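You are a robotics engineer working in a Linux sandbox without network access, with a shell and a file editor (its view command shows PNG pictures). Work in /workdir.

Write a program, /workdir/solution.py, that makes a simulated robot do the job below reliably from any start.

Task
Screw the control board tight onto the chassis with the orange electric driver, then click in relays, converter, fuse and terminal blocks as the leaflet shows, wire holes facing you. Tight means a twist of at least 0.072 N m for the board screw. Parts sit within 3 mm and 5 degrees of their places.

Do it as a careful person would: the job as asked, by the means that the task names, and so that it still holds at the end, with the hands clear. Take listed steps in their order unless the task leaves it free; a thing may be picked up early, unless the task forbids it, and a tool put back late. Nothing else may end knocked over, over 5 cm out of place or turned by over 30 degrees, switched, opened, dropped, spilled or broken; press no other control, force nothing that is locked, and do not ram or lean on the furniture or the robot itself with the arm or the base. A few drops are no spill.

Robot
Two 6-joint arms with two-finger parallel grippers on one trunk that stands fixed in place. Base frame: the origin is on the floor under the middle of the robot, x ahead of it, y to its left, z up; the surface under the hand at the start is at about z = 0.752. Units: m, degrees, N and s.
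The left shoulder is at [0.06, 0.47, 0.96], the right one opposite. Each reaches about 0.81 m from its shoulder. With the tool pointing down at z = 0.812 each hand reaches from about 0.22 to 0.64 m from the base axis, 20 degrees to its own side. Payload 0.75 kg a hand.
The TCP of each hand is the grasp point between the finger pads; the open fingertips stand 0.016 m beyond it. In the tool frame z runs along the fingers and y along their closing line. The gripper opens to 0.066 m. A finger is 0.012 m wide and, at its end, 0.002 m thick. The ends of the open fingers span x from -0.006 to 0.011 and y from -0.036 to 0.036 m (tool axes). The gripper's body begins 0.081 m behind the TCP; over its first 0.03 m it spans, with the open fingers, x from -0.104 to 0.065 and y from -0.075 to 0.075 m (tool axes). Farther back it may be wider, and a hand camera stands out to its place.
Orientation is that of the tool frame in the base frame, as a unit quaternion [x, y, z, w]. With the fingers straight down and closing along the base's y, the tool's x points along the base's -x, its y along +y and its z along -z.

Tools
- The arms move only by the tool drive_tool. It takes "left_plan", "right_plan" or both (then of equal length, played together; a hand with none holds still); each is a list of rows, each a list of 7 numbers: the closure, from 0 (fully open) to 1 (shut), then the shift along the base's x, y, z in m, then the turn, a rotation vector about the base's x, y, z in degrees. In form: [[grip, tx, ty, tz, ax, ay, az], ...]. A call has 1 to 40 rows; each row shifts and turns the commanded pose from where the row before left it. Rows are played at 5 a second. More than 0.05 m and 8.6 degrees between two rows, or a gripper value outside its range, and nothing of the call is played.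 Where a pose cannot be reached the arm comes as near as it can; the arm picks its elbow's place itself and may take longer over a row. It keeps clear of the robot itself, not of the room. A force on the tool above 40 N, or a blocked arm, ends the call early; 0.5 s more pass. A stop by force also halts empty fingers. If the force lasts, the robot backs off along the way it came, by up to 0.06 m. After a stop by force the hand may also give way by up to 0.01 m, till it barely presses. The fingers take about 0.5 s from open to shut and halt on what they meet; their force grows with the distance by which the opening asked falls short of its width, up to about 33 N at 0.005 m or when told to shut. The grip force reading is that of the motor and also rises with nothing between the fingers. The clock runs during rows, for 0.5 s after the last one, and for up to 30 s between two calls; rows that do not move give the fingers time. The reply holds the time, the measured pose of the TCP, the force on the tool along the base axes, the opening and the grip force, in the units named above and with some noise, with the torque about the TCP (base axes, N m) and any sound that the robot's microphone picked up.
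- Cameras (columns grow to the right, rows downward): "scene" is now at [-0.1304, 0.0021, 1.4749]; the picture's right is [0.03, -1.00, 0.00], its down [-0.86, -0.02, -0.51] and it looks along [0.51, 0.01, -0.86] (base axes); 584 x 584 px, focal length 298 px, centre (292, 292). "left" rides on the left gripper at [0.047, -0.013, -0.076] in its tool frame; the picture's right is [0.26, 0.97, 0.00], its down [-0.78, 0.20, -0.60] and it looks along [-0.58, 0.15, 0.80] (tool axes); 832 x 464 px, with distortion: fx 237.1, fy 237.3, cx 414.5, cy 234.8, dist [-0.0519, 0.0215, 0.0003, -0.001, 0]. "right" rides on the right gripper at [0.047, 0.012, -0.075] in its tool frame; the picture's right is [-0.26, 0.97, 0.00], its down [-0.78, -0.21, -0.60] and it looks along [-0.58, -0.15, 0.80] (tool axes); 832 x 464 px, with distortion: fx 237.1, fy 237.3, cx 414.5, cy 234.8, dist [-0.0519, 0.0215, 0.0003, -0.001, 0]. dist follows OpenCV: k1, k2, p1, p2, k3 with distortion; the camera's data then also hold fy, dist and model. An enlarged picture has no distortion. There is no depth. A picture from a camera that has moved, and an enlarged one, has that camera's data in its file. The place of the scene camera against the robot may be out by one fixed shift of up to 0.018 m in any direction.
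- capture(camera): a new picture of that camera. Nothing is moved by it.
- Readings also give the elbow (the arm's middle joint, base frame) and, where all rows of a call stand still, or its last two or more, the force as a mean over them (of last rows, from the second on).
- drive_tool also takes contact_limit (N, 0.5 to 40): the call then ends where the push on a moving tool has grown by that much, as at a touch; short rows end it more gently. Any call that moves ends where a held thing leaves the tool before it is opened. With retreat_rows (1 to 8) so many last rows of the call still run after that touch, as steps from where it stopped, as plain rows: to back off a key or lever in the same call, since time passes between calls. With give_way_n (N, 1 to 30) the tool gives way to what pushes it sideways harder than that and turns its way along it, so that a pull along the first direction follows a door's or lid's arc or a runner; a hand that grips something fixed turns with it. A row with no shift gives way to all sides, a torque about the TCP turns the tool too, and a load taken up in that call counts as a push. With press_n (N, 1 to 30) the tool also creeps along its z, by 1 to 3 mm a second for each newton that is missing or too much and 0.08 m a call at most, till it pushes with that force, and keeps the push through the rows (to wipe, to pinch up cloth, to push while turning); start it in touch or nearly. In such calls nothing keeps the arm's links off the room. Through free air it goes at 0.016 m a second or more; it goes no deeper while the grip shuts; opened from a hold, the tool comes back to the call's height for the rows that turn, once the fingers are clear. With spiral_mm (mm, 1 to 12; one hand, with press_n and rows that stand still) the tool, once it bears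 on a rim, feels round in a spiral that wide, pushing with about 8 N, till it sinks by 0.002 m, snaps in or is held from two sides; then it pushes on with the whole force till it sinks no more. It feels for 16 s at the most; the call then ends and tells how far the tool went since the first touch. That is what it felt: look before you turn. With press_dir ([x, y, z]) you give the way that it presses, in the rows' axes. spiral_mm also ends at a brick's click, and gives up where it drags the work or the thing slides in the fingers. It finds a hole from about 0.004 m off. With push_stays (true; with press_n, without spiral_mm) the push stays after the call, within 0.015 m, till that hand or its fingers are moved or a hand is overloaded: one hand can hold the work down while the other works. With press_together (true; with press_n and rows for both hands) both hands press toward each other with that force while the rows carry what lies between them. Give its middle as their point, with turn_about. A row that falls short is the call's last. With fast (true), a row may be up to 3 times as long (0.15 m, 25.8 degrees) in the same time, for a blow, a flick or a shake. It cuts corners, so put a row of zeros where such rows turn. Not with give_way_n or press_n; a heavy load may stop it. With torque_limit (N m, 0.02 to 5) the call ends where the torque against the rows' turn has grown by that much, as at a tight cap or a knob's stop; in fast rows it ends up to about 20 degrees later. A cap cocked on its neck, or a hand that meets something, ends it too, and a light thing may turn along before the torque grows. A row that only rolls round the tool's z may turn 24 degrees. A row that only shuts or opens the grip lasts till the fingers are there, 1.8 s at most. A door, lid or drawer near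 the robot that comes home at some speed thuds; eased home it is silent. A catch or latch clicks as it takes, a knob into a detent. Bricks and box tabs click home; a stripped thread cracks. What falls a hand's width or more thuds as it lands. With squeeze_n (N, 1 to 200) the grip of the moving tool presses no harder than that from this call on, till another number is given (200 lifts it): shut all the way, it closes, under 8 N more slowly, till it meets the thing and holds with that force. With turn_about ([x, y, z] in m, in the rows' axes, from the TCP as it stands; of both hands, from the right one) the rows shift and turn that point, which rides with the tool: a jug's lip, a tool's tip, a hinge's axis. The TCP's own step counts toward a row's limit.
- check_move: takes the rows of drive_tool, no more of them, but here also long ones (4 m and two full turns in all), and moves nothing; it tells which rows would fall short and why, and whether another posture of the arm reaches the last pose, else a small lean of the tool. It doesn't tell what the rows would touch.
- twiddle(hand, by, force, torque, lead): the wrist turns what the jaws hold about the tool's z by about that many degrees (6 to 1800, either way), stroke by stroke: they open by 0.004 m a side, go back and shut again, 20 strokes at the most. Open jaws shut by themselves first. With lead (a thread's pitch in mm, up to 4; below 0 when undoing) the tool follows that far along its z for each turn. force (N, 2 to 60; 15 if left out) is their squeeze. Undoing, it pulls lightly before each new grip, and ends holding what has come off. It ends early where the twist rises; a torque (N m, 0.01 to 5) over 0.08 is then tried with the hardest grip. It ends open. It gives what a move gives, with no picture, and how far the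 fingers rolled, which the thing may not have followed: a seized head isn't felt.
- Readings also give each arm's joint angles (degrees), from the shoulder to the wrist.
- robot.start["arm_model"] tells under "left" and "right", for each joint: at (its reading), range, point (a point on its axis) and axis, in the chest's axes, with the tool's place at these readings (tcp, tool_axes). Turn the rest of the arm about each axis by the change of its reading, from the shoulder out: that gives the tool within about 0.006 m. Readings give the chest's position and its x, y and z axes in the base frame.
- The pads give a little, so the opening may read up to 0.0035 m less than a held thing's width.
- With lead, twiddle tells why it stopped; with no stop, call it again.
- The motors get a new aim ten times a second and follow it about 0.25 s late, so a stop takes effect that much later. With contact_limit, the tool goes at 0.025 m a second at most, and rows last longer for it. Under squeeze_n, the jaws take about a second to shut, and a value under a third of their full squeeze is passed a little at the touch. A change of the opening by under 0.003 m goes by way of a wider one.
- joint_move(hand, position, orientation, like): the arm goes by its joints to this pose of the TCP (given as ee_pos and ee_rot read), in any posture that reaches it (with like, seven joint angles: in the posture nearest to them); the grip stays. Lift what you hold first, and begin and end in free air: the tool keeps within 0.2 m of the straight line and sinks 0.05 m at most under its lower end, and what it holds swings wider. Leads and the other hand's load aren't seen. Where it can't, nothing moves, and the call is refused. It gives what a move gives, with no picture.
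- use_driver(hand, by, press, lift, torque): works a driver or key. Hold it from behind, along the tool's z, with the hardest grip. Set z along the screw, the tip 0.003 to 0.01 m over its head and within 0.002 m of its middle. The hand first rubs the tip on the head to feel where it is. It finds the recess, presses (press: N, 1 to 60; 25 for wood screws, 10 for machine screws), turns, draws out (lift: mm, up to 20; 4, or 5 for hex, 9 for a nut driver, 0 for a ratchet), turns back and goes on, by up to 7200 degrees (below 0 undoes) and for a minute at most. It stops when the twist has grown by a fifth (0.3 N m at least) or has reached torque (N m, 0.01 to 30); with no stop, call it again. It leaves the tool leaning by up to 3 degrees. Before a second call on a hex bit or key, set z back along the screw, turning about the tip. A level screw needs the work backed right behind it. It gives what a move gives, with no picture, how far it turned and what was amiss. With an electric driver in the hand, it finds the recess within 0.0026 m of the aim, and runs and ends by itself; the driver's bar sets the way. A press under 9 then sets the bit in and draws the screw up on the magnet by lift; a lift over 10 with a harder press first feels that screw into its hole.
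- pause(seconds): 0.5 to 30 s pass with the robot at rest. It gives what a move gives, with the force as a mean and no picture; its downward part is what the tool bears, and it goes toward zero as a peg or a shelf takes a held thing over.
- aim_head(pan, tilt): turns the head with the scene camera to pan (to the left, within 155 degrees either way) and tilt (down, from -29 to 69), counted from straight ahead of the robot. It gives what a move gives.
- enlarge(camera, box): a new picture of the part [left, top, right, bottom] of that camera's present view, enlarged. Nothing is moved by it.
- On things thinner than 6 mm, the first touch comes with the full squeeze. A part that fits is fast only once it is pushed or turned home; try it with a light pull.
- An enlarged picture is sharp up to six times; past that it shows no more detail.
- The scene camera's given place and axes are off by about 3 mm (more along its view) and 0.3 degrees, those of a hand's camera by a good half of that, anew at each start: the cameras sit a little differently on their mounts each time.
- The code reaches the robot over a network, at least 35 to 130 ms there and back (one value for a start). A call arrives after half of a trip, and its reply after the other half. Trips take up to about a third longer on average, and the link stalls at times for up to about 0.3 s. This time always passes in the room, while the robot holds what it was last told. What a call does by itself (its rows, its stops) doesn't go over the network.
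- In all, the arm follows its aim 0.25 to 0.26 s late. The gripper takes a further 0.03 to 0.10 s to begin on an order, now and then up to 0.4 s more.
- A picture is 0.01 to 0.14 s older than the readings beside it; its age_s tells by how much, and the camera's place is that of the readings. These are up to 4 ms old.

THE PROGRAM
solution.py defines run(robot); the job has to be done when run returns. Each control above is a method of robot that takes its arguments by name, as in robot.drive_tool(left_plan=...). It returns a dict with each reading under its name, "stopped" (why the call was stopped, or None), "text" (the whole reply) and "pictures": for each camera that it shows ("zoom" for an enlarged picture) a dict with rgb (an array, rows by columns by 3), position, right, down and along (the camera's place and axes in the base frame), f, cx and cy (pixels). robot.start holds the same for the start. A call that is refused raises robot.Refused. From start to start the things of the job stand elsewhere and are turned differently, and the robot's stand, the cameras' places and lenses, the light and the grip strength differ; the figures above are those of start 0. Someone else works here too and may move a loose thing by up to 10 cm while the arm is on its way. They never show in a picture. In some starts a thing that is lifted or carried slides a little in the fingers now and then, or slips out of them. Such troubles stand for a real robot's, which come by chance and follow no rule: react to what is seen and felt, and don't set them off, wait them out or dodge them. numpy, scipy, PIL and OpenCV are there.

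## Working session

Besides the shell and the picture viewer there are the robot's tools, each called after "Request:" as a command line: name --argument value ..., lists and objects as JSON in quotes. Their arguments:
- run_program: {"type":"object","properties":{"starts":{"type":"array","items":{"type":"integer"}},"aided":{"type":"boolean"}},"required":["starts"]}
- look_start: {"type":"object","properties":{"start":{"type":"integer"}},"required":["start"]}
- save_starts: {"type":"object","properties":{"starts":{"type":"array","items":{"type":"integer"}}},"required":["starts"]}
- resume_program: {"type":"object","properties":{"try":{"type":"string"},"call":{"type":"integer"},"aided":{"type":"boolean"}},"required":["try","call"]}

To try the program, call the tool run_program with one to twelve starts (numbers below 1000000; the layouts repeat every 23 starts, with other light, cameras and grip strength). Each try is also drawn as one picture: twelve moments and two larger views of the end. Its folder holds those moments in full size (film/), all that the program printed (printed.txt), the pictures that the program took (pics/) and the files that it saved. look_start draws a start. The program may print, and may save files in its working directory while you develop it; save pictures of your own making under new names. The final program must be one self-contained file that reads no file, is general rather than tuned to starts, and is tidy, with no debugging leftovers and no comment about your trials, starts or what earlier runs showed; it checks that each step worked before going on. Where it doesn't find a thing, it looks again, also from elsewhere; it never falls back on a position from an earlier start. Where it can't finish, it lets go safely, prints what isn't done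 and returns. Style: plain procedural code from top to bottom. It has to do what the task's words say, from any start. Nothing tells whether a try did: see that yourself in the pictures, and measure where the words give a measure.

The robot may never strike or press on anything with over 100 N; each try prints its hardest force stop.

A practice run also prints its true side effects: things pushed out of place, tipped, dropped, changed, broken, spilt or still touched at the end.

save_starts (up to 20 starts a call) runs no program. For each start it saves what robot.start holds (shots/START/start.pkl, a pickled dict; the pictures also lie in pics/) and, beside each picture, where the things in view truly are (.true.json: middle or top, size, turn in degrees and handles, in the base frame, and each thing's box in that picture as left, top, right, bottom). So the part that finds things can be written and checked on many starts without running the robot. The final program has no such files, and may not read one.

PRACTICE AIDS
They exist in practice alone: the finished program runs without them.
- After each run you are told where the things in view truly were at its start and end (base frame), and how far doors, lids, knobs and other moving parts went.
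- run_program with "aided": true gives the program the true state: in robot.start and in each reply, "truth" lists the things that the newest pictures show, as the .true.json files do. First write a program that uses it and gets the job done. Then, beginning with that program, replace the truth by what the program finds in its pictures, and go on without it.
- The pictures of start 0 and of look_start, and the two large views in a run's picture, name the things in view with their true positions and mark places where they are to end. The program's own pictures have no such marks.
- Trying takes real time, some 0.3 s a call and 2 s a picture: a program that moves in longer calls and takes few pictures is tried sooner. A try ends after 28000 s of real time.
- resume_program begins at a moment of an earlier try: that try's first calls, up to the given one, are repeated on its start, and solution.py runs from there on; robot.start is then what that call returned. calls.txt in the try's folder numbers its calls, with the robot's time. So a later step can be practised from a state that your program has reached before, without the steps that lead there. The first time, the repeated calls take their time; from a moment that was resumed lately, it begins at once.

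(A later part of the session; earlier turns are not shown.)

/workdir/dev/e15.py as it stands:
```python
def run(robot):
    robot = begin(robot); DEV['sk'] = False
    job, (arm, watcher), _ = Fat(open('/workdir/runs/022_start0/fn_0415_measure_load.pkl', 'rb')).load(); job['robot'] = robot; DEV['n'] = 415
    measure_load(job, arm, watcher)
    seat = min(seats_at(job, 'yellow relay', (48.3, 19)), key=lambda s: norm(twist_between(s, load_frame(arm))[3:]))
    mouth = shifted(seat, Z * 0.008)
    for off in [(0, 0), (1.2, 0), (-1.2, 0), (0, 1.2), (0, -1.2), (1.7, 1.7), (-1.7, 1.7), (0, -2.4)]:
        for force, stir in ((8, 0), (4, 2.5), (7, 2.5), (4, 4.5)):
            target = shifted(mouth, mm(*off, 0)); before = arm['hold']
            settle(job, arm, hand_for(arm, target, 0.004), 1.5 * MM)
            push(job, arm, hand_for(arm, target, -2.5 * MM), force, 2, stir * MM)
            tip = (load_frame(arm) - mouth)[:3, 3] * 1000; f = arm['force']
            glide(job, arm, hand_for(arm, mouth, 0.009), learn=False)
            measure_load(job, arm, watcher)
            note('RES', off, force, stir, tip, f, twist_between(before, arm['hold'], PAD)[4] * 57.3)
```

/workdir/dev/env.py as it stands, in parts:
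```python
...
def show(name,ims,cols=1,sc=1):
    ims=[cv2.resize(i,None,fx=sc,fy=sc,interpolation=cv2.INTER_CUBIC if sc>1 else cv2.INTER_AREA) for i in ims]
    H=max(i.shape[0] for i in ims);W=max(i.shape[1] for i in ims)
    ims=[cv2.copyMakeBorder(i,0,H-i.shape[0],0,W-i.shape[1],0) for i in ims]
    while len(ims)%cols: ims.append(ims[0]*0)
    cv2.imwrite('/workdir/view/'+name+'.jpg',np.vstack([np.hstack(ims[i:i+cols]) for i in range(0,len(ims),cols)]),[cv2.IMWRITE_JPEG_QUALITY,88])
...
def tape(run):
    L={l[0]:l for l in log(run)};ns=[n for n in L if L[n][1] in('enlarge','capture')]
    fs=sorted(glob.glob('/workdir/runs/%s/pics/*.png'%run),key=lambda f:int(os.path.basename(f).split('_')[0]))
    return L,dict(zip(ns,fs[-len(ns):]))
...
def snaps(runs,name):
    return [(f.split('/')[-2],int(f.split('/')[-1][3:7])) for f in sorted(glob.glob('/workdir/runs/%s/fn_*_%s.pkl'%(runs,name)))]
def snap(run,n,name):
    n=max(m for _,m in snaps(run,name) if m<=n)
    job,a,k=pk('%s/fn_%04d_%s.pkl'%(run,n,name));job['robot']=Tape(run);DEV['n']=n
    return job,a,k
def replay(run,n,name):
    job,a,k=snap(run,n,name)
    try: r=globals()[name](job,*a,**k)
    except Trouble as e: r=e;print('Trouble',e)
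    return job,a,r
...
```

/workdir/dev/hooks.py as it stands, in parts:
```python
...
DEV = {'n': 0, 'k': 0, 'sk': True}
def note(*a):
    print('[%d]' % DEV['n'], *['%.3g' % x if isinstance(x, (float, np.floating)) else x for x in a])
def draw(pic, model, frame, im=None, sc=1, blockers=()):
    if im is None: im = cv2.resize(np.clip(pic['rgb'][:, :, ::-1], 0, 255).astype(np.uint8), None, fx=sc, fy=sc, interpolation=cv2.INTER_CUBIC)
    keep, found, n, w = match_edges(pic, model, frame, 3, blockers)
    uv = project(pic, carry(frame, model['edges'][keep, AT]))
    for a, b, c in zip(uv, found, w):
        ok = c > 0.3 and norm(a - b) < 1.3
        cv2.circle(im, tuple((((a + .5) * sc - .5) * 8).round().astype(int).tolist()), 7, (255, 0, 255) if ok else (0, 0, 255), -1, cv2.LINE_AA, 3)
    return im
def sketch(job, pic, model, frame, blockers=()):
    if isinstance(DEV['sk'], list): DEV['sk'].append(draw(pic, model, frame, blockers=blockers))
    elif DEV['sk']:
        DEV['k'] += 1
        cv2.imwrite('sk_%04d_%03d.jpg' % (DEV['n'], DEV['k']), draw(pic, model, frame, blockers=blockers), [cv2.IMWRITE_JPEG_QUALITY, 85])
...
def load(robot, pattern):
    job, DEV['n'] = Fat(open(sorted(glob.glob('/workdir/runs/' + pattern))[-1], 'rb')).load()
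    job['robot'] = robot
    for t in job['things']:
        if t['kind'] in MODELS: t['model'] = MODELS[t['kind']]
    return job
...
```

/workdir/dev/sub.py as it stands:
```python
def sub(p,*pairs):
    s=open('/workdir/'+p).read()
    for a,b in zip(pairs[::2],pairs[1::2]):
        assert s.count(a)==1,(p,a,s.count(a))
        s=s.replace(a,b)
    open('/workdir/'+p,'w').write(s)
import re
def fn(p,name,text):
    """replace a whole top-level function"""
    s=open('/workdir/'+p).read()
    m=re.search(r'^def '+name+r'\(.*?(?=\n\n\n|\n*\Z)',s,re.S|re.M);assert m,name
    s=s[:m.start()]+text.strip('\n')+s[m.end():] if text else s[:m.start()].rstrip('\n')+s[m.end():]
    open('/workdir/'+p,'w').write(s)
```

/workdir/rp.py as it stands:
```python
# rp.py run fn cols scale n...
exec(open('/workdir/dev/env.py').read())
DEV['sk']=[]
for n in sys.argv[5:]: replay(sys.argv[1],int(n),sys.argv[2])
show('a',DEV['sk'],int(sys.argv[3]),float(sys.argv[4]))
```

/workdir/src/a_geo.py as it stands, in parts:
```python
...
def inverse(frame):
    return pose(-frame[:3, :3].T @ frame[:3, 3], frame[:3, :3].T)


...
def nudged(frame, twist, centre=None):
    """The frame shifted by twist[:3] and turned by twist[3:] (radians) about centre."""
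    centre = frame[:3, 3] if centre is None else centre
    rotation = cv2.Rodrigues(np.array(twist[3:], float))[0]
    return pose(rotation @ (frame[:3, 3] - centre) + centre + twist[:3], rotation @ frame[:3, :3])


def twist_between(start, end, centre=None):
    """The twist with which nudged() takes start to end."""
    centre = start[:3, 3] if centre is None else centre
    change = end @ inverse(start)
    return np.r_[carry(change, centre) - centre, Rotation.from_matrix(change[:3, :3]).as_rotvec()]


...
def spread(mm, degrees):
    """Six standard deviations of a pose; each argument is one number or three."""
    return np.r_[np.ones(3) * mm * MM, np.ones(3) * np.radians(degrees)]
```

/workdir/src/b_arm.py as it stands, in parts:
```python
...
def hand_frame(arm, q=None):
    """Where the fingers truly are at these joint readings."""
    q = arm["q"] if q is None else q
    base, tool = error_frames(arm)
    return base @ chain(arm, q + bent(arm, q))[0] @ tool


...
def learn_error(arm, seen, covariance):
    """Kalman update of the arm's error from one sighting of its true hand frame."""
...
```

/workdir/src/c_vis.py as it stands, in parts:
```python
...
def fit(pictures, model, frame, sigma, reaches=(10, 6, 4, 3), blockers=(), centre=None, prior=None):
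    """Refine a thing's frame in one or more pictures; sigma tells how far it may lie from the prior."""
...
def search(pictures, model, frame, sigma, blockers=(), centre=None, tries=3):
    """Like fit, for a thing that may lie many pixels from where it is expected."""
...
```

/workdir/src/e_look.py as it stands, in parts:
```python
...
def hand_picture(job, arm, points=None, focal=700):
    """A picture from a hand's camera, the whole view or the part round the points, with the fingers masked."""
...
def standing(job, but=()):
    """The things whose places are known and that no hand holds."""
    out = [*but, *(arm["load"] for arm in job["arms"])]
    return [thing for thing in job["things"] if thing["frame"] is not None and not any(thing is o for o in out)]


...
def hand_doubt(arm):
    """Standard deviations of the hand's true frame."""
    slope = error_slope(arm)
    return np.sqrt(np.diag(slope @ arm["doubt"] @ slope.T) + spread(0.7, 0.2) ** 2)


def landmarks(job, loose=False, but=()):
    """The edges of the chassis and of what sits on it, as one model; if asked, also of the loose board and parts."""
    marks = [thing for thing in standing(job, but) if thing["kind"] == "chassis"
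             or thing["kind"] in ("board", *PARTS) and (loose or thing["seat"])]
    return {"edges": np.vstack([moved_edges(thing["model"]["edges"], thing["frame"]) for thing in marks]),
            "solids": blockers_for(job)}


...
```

View /workdir/view/a.jpg

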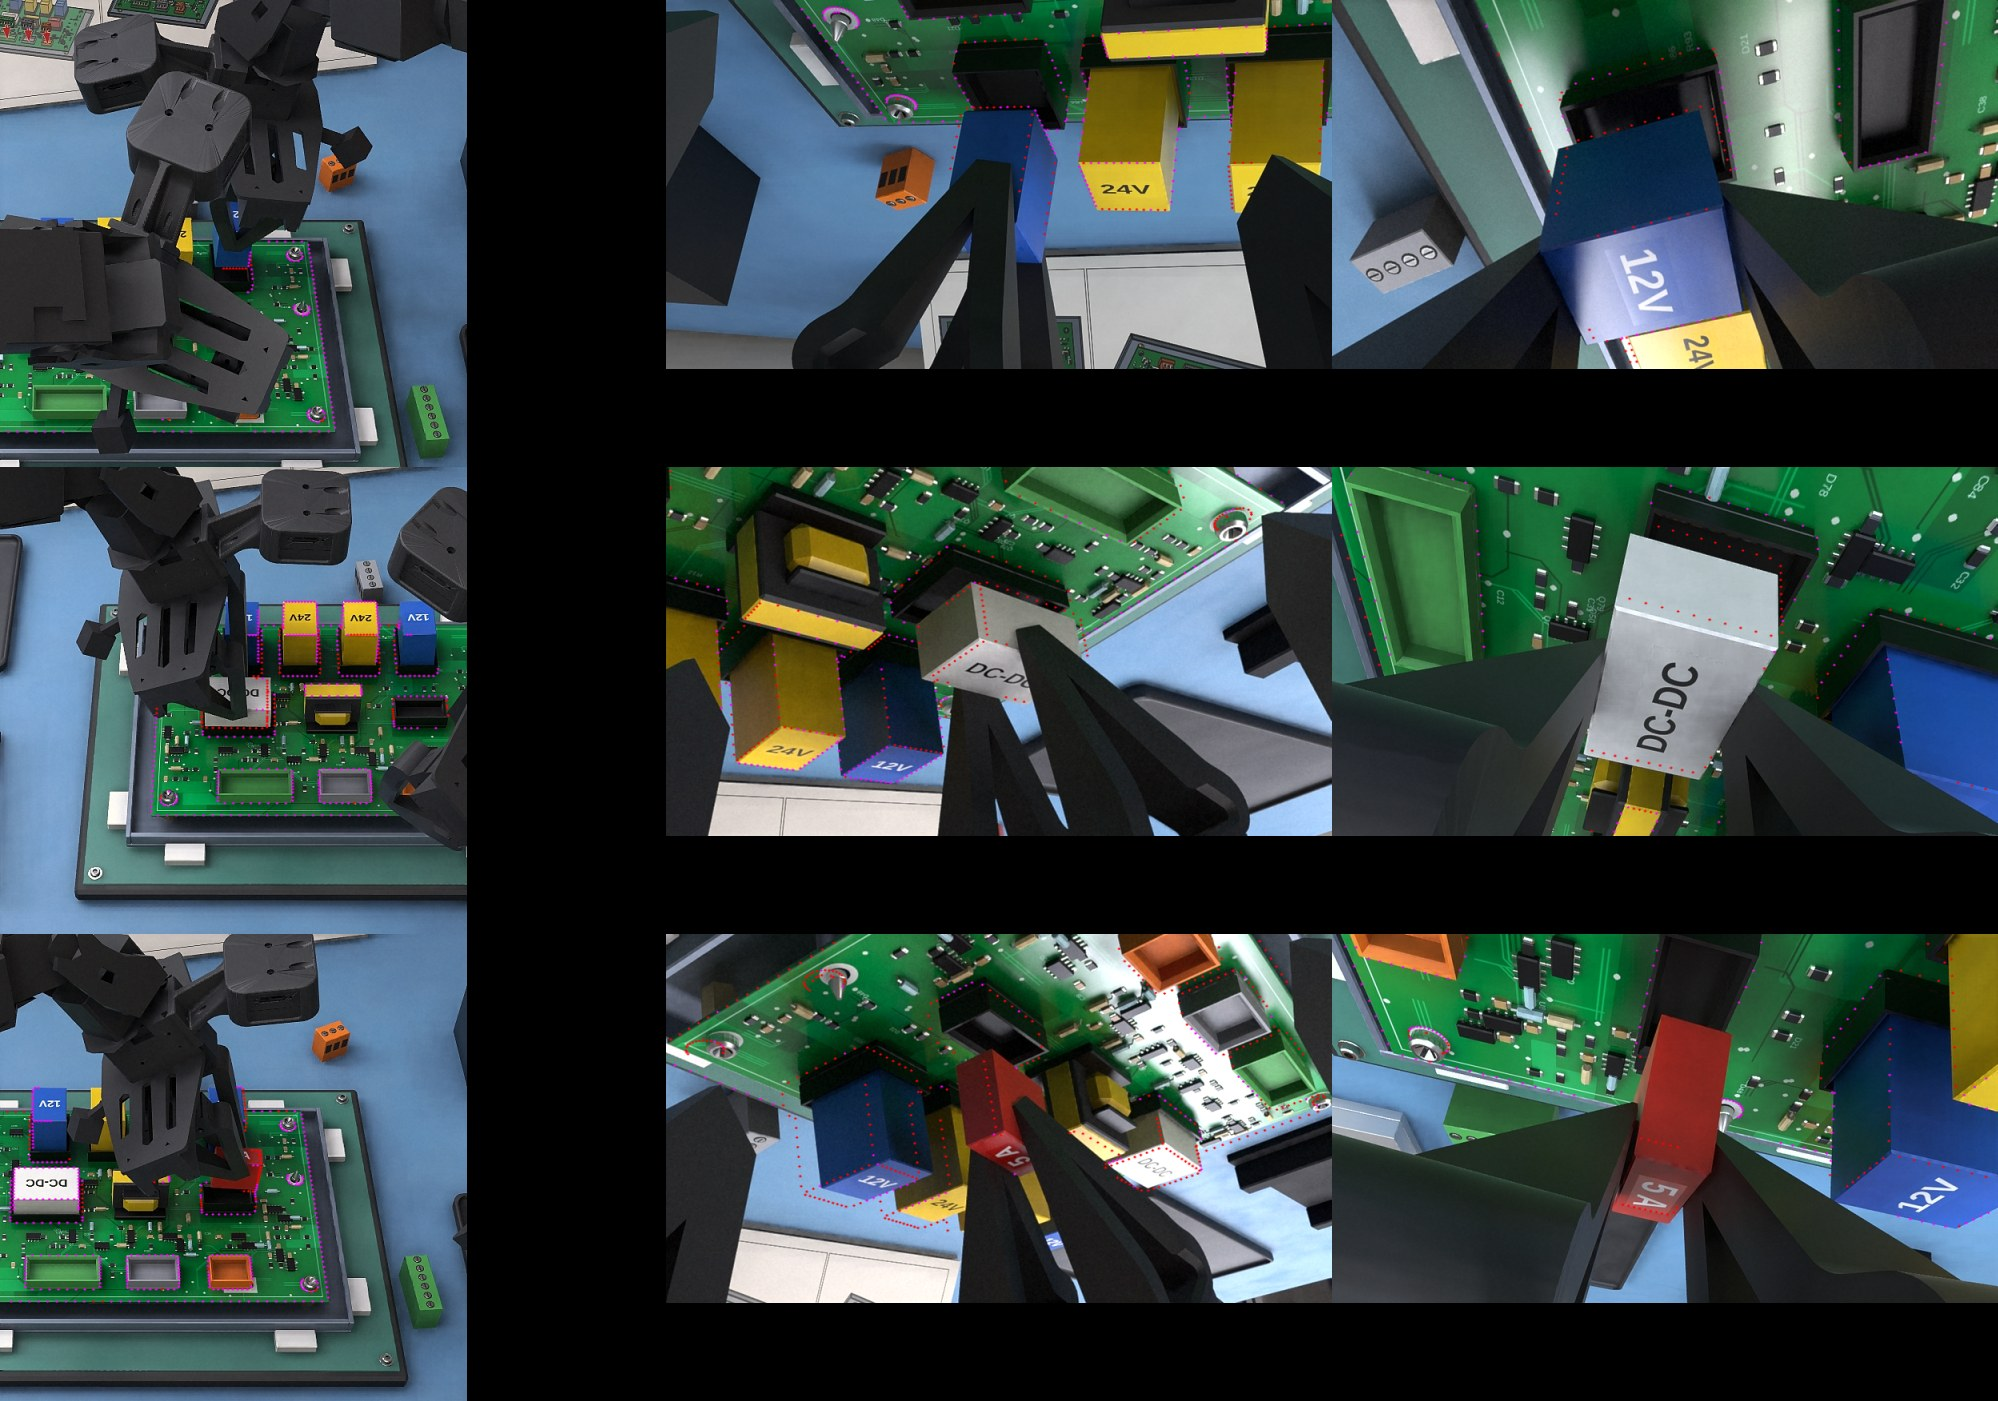

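```bash
cd /workdir && cat > /tmp/ed.py <<'E'
import sys; sys.path.insert(0,'/workdir/dev')
from sub import *
fn('src/e_look.py','sight','''
def sight(job, arm):
    """Learn where the hand truly is from the known things in its camera; tells whether that worked."""
    picture = hand_picture(job, arm)
    hand, doubt, world = hand_frame(arm), hand_doubt(arm), landmarks(job)

    def refined(start):
        return fit([picture], world, start["frame"], spread(10, 3), (4, 3), (), hand[:3, 3])

    found = refined(fit([picture], world, np.eye(4), 2 * doubt, (12, 8, 6, 5), (), hand[:3, 3]))
    if found["share"] < 0.72 or doubt[3:].max() > np.radians(0.5):
        doubt = np.maximum(doubt, spread(4, 0.8))
        other = refined(search([picture], landmarks(job, True), np.eye(4), doubt, (), hand[:3, 3], 5))
        note("sight again", found["hits"], other["hits"])  # DEV
        found = other if other["hits"] > found["hits"] else found
    good = found["hits"] > 40 and found["share"] > 0.55
    good = good and learn_error(arm, inverse(found["frame"]) @ hand, found["covariance"])
    note("sight", arm["name"], found["hits"], found["share"], good, twist_between(hand, inverse(found["frame"]) @ hand) / spread(1, 1), twist_between(hand, hand_frame(arm))[:3] * 1000)  # DEV
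    sketch(job, picture, world, found["frame"])  # DEV
    return good
''')
E
python3 /tmp/ed.py; cat > /tmp/p.py <<'E'
exec(open('/workdir/dev/env.py').read())
for r,n in snaps('022_start0','sight'):
    if 340<n<900: replay(r,n,'sight')
E
python3 /tmp/p.py | sed -E 's/ +/ /g'
```

```text
[354] sight left 279 0.853 True [ 0.39 0.27 -0.49 0.02 -0.29 0.07] [ 0.43 0.43 -0.13]
[364] sight again 444 446
[364] sight right 446 0.636 True [ 0.37 -0.61 0.03 0.12 -0.1 0.18] [ 0.37 -0.37 0.09]
[366] sight left 276 0.777 True [ 0.17 -0.17 -0.29 -0.17 0.11 0.03] [ 0.12 -0.21 -0.23]
[405] sight again 0 0
[405] sight left 0 0 False [ 0. 0. 0. 0. 0. -0.] [0. 0. 0.]
[415] sight left 484 0.796 True [ 1.09 -0.54 -0.23 0.01 0.03 -0.14] [ 1.06 -0.5 -0.22]
[491] sight again 50 51
[491] sight left 51 0.554 True [ 0.86 0.69 -4.78 -1.44 -1.94 -0.46] [ 0.62 -0.25 -0.2 ]
[509] sight right 13 0.929 False [ 1.12 0.59 -1.45 -0.07 0.07 0. ] [0. 0. 0.]
[519] sight left 529 0.816 True [-0.2 0.51 0.21 0.04 0.01 -0.11] [-0.24 0.44 0.16]
[521] sight again 168 172
[521] sight right 172 0.614 True [ 0.1 -0.6 0.17 -0.18 0.04 -0.17] [ 0.07 -0.54 0.1 ]
[549] sight again 289 302
[549] sight left 302 0.717 True [-0.81 0.92 -1.32 -0.3 0.04 0.28] [ 0.11 0.28 -1.06]
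[560] sight again 400 401
[560] sight right 401 0.714 True [ 0.72 -0.37 -0.3 0.07 0.13 0.15] [ 0.54 -0.31 -0.23]
[562] sight left 439 0.738 True [ 0.11 0.21 -0.53 -0.03 -0.08 -0.15] [ 0.12 0.19 -0.52]
[643] sight left 35 0.897 False [ 1.48 -2.53 -4.52 -0.29 -0.4 0.27] [-0. 0. 0.]
[661] sight left 113 0.79 True [-1.25 -0.62 -1.64 -0.21 -0.9 0.41] [ 0.18 -0.29 0.02]
[675] sight right 246 0.739 True [-0.58 1.23 -0.93 -0.27 -0.38 -0.12] [-0.75 1.01 -0.32]
[685] sight right 329 0.748 True [ 0.34 -0.45 0.27 0.03 0.12 -0.1 ] [ 0.3 -0.46 0.27]
[700] sight again 14 13
[700] sight left 14 0.0787 False [ 0.84 -1.68 0.91 0.22 0.63 -0.12] [0. 0. 0.]
[711] sight left 159 0.743 True [-1.01 0.72 0.85 -0.13 0.16 -0.24] [-0.62 0.2 0.34]
[719] sight right 264 0.725 True [-0.58 -0.02 -0.89 -0.12 -0.27 -0.2 ] [-0.58 -0.15 -0.51]
[723] sight again 269 269
[723] sight right 269 0.717 True [ 0.02 0.38 -0.86 -0.1 -0.29 -0.16] [ 0. 0.25 -0.42]
[733] sight left 619 0.806 True [-0.26 -0.45 -0.17 0.09 -0.03 0.09] [-0.19 -0.31 -0.12]
[735] sight again 245 241
[735] sight right 245 0.518 False [-0.31 -0.37 0.56 -0.33 -0.06 -0.04] [ 0. -0. 0.]
[762] sight again 120 121
[762] sight left 121 0.496 False [-0.35 0.29 0.27 0. -0.14 0.21] [0. 0. 0.]
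[773] sight again 471 467
[773] sight right 471 0.68 True [-0.66 -1.3 -1.17 0.19 -0.38 0.05] [-0.35 -0.98 -0.64]
[775] sight left 283 0.773 True [ 0. 0.05 0.06 -0.15 0.17 -0.08] [-0.07 0.02 0.06]
[793] sight again 0 0
[793] sight left 0 0 False [ 0. 0. 0. -0. 0. 0.] [0. 0. 0.]
[804] sight again 310 308
[804] sight right 310 0.624 True [-0.14 0.57 2.89 -0.64 0.08 -0.17] [0.18 0.28 1.1 ]
[806] sight left 287 0.774 True [-0.23 -0.02 -0.07 0.3 -0.09 -0.01] [-0.23 0.02 -0.04]
```

```bash
cd /workdir && python3 rp.py 022_start0 sight 1 2 803 772 > /dev/null; python3 - <<'E'
exec(open('/workdir/dev/env.py').read())
L,P=tape('022_start0')
for n in range(800,813):
    r=L[n][3]
    if n in P:
        p=json.load(open(P[n][:-4]+'.json'));print(n,L[n][2],{k:p[k] for k in ('f','cx','cy','position','along','age_s') if k in p})
    else: print(n,L[n][1],list(L[n][2]),r['right_joint angles'],r['right_contact_force'])
E
```

```text
800 drive_tool ['left_plan'] [54.8, 12.8, 0.0, 119.7, -7.2, 13.2, 9.1] [-0.3, 0.2, -0.1]
801 drive_tool ['right_plan'] [-34.9, -28.4, 0.0, 111.5, 0.1, 86.4, -0.3] [0.0, -1.3, -1.1]
802 drive_tool ['left_plan'] [-34.9, -28.4, 0.0, 111.4, 0.1, 86.5, -0.3] [-0.1, -0.4, -1.5]
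803 drive_tool ['right_plan'] [26.0, 4.5, 0.0, 130.8, 56.9, 30.0, -90.3] [0.8, -0.8, 1.8]
804 {'camera': 'right', 'box': [0, 0, 832, 464]} {'f': 228.4, 'cx': 413.6, 'cy': 233.3, 'position': [0.3222, -0.3026, 0.9134], 'along': [0.4634, 0.8303, -0.3097], 'age_s': 0.026}
805 drive_tool ['left_plan'] [26.0, 4.5, 0.0, 130.8, 56.9, 29.9, -90.3] [-0.2, -0.2, 1.1]
806 {'camera': 'left', 'box': [0, 0, 832, 464]} {'f': 228.4, 'cx': 413.6, 'cy': 233.3, 'position': [0.4146, -0.018, 0.8516], 'along': [0.1483, -0.9449, -0.2918], 'age_s': 0.016}
807 {'camera': 'scene', 'box': [280.9, 251.0, 378.24, 348.34]} {'f': 1786.3, 'cx': 66.6, 'cy': 246.1, 'position': [-0.1183, -0.0001, 1.4885], 'along': [0.6439, -0.0006, -0.7651], 'age_s': 0.039}
808 {'camera': 'right', 'box': [325.16, 151.6, 504.49, 251.61]} {'f': 1079.5, 'cx': 413.6, 'cy': 383.7, 'position': [0.322, -0.3027, 0.9131], 'along': [0.4633, 0.8301, -0.3103], 'age_s': 0.037}
809 {'camera': 'left', 'box': [276.99, 106.2, 558.8, 263.36]} {'f': 677.2, 'cx': 404.7, 'cy': 377.5, 'position': [0.4146, -0.0174, 0.8501], 'along': [0.1506, -0.9441, -0.2929], 'age_s': 0.041}
810 drive_tool ['left_plan'] [26.0, 4.6, 0.0, 130.9, 56.9, 29.9, -90.3] [0.4, -0.2, 1.3]
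811 {'camera': 'scene', 'box': [281.51, 249.08, 378.84, 346.41]} {'f': 1786.3, 'cx': 63.0, 'cy': 257.5, 'position': [-0.1183, -0.0001, 1.4885], 'along': [0.6439, -0.0006, -0.7651], 'age_s': 0.04}
812 {'camera': 'right', 'box': [321.64, 156.89, 500.97, 256.9]} {'f': 1080.5, 'cx': 430.4, 'cy': 359.3, 'position': [0.3219, -0.303, 0.9129], 'along': [0.4633, 0.8298, -0.3112], 'age_s': 0.038}
```

View /workdir/view/a.jpg

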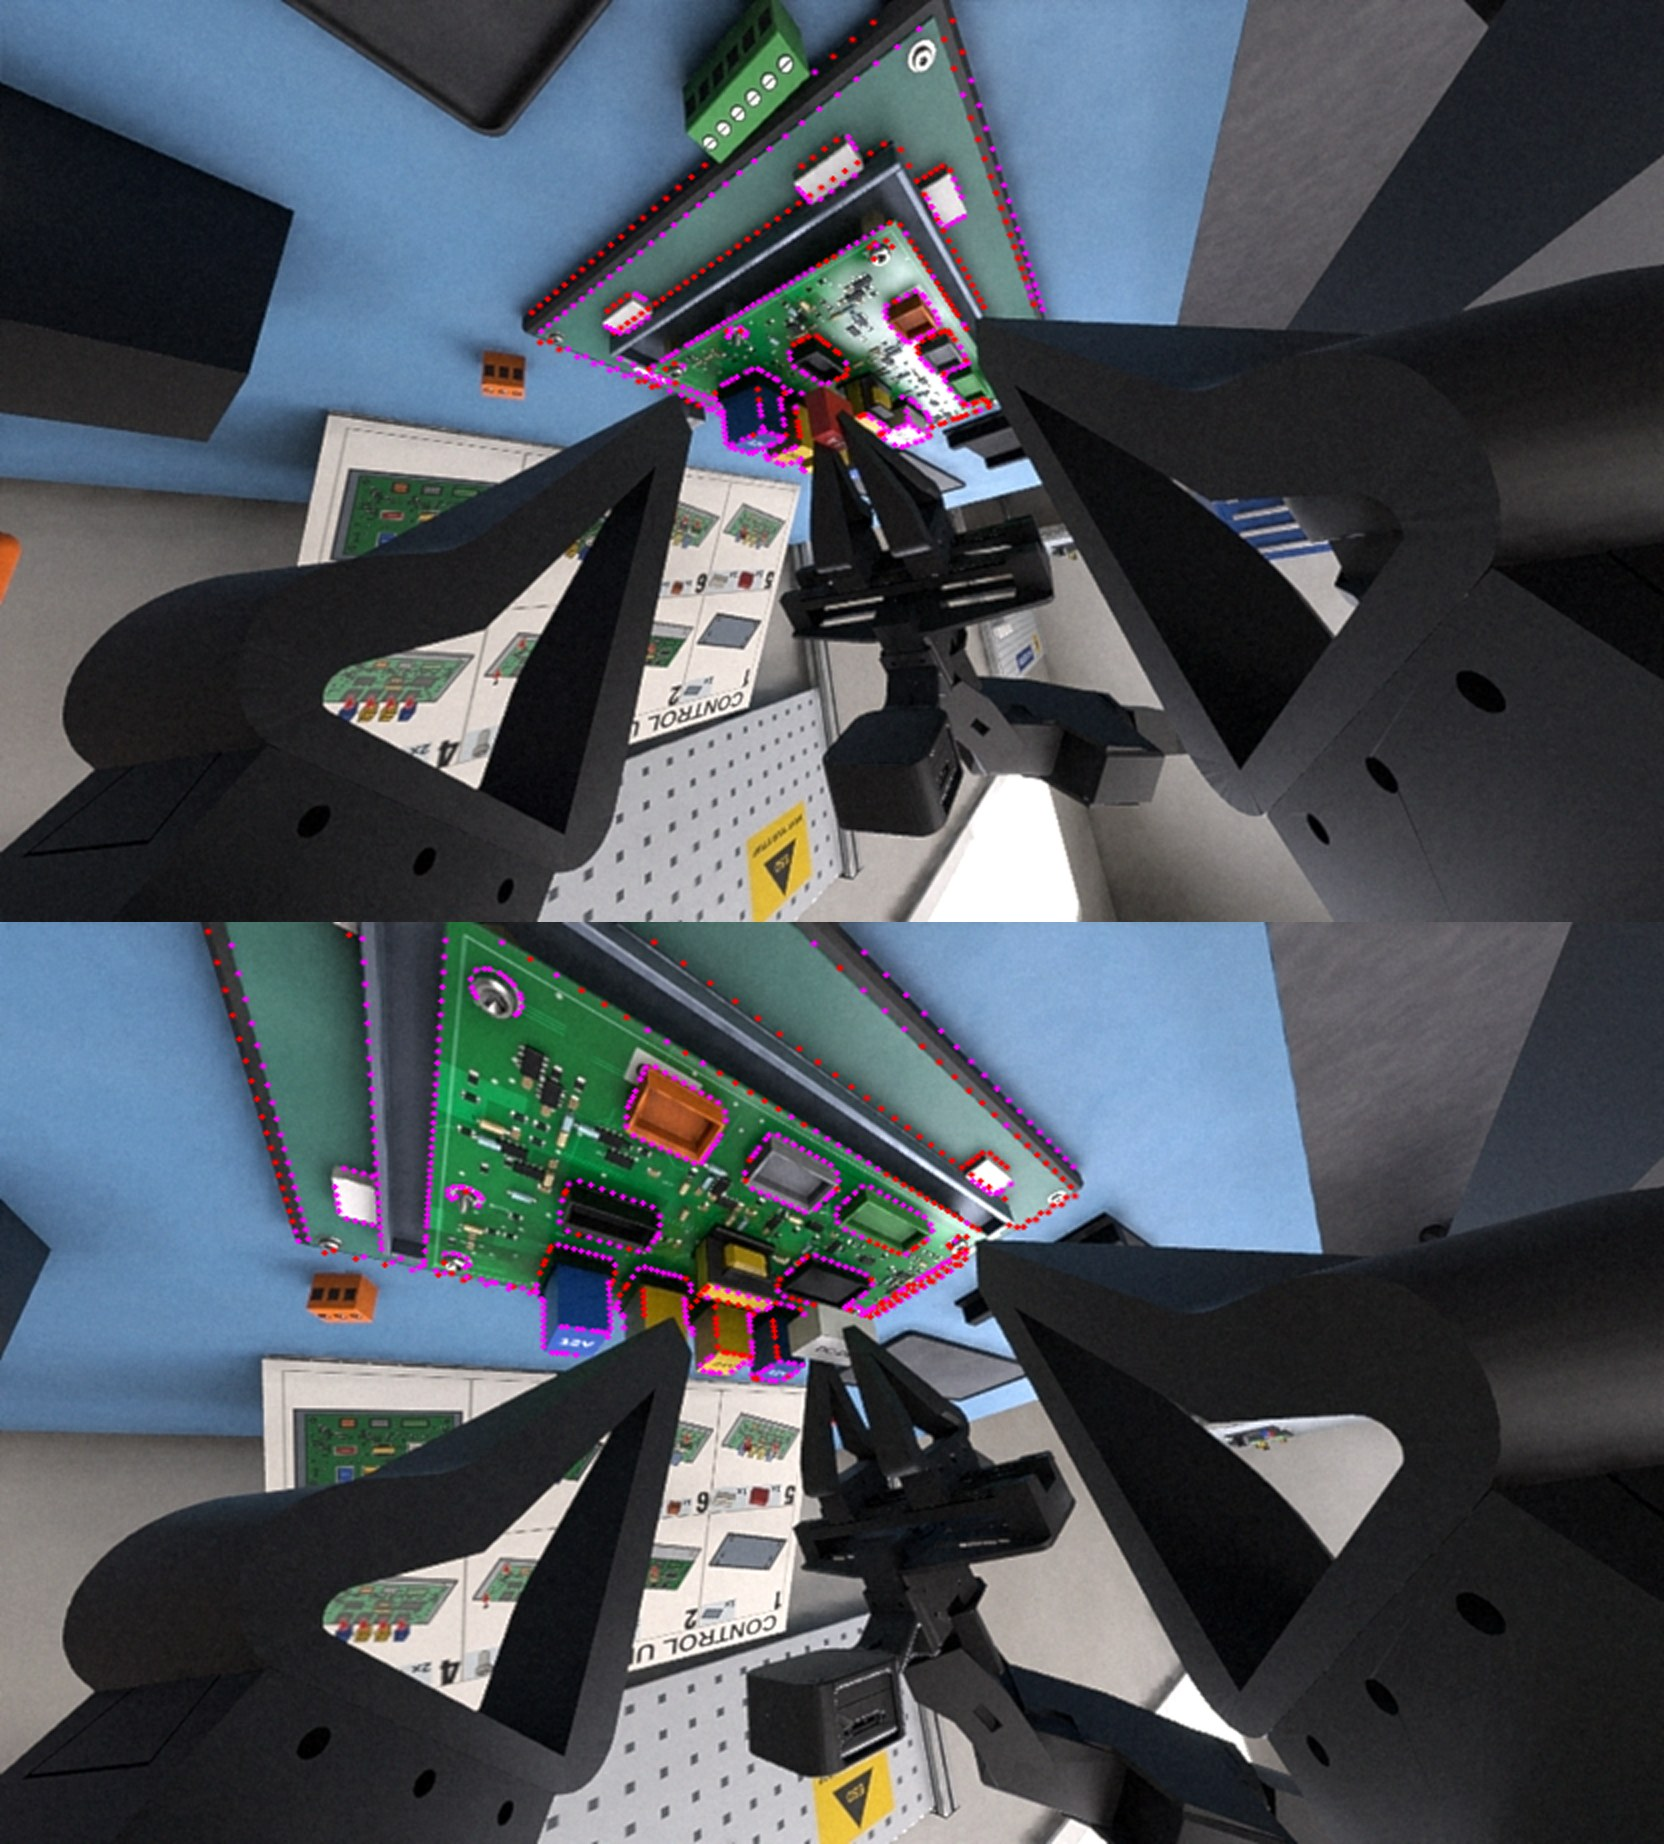

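```bash
cd /workdir && cat > /tmp/p.py <<'E'
exec(open('/workdir/dev/env.py').read())
ims=[]
for n in (803,772,363,734):
    job,(arm,),k=snap('022_start0',n,'sight')
    p=hand_picture(job,arm);hand=hand_frame(arm);world=landmarks(job);c=hand[:3,3]
    print(n,arm['name'],hand_doubt(arm)/spread(1,1),arm['gains'])
    rng=np.random.default_rng(0);R=[]
    for i in range(40):
        F=nudged(np.eye(4),rng.normal(size=6)*spread(3,0.7),c)
        f=fit([p],world,F,spread(10,3),(8,6,5,4,3,3),(),c);R.append(f)
    R.sort(key=lambda f:-f['hits'])
    for f in R[:3]+R[10::10]: print('  ',f['hits'],round(f['share'],2),twist_between(hand,inverse(f['frame'])@hand)/spread(1,1))
    ims.append(draw(p,world,R[0]['frame'],None,2)[:560,300:1300])
show('a',ims,2,1)
E
python3 /tmp/p.py
```

```text
803 right [0.79 0.75 0.77 0.22 0.23 0.21] [1.13 1.1  1.07]
   313 0.63 [-0.52  0.63  3.16 -0.72  0.05 -0.25]
   312 0.63 [-0.51  0.63  3.3  -0.75  0.08 -0.26]
   312 0.63 [-0.46  0.64  3.42 -0.78  0.1  -0.26]
   309 0.62 [-0.21  0.58  3.04 -0.68  0.09 -0.19]
   307 0.62 [-0.19  0.59  2.94 -0.66  0.09 -0.18]
   306 0.62 [-0.    0.54  3.14 -0.68  0.16 -0.16]
772 right [0.74 0.77 0.76 0.23 0.22 0.21] [1.13 1.1  1.07]
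   473 0.68 [-0.6  -1.3  -1.12  0.18 -0.34  0.05]
   471 0.68 [-0.66 -1.33 -1.18  0.19 -0.38  0.06]
   471 0.68 [-0.65 -1.32 -1.15  0.19 -0.36  0.05]
   470 0.68 [-0.65 -1.31 -1.16  0.19 -0.37  0.05]
   469 0.68 [-0.66 -1.33 -1.17  0.2  -0.37  0.05]
   467 0.67 [-0.65 -1.31 -1.17  0.19 -0.37  0.05]
363 right [0.77 0.8  0.77 0.24 0.23 0.22] [1.13 1.1  1.07]
   443 0.63 [ 0.32 -0.73  0.06  0.14 -0.11  0.23]
   442 0.63 [ 0.33 -0.72  0.08  0.14 -0.1   0.23]
   442 0.63 [ 0.33 -0.72  0.06  0.14 -0.1   0.23]
   441 0.63 [ 0.33 -0.73  0.09  0.14 -0.09  0.23]
   439 0.63 [ 0.34 -0.64  0.04  0.13 -0.1   0.2 ]
   437 0.62 [ 0.33 -0.73  0.09  0.14 -0.09  0.23]
734 right [0.74 0.75 0.74 0.22 0.22 0.21] [1.13 1.1  1.07]
   249 0.52 [-0.28 -0.32  0.56 -0.35 -0.04 -0.03]
   247 0.52 [-0.32 -0.37  0.54 -0.31 -0.06 -0.03]
   247 0.52 [-0.33 -0.38  0.56 -0.3  -0.06 -0.02]
   243 0.51 [-0.33 -0.39  0.54 -0.29 -0.07 -0.03]
   238 0.5 [-0.34 -0.38  0.53 -0.3  -0.08 -0.03]
   142 0.3 [-0.73  0.   -1.86  0.66  0.56 -0.66]
```

View /workdir/view/a.jpg

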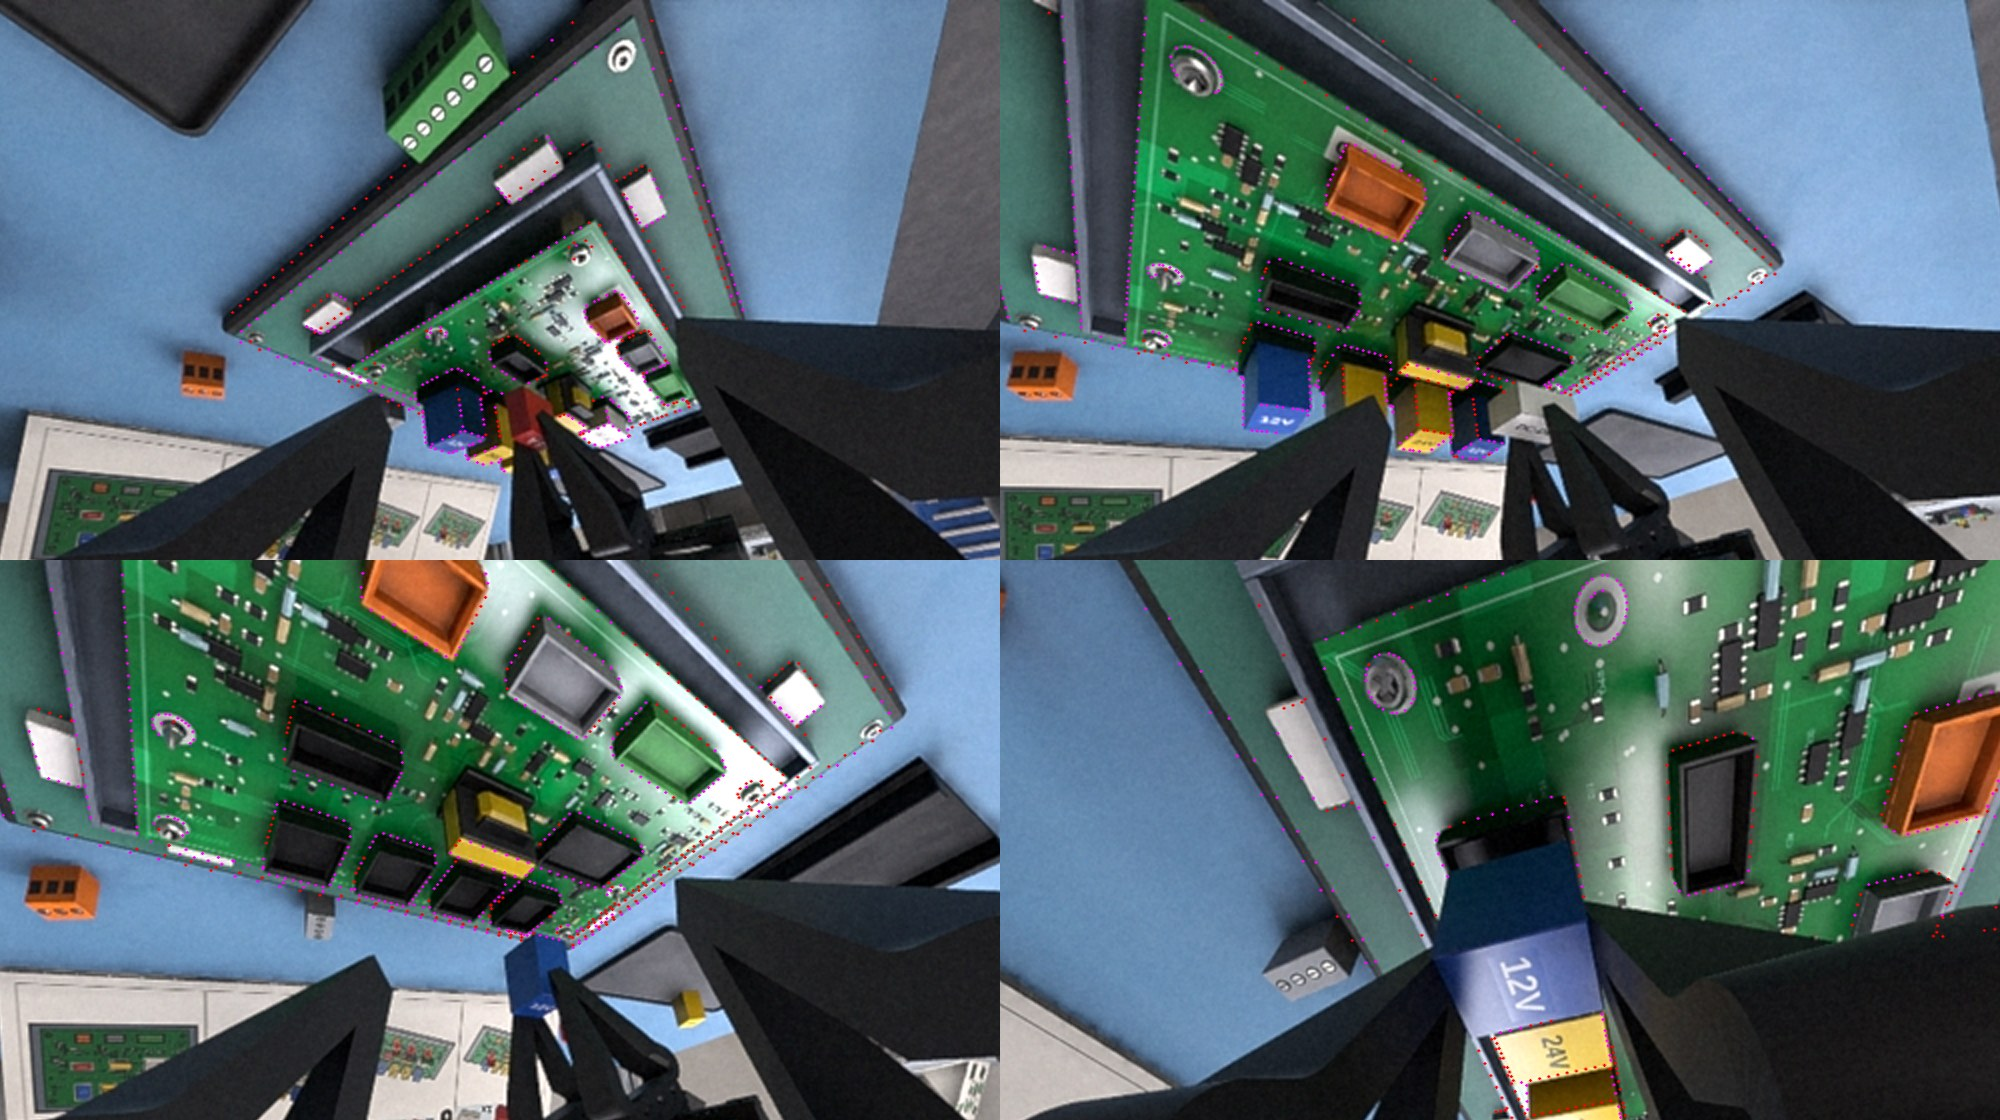

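```bash
cd /workdir && python3 - <<'E'
exec(open('/workdir/dev/env.py').read())
for n in (200,260,363,520,734,803):
    job,a,k=snap('022_start0',n+3,'sight')
    e=lambda F:'%.1e'%np.abs(F[:3,:3]@F[:3,:3].T-np.eye(3)).max()
    print(n,[(e(a['rest']),e(a['hold']),e(a['mount'])) for a in job['arms']],max(float(e(t['frame'])) for t in standing(job)))
E
```

```text
200 [('5.7e-12', '1.3e-15', '8.9e-16'), ('2.1e-10', '4.4e-16', '8.9e-16')] 1.8e-15
260 [('2.3e-11', '1.3e-15', '8.9e-16'), ('1.3e-08', '6.7e-16', '8.9e-16')] 1.8e-15
363 [('1.5e-09', '2.2e-16', '8.9e-16'), ('8.5e-07', '8.9e-16', '8.9e-16')] 1.3e-15
520 [('3.7e-07', '1.6e-15', '8.9e-16'), ('8.5e-07', '2.2e-16', '8.9e-16')] 1.4e-15
734 [('3.8e-04', '8.9e-16', '8.9e-16'), ('3.5e-03', '2.2e-16', '8.9e-16')] 1.6e-15
803 [('6.1e-03', '2.2e-16', '8.9e-16'), ('5.7e-02', '1.1e-15', '8.9e-16')] 1.6e-15
```

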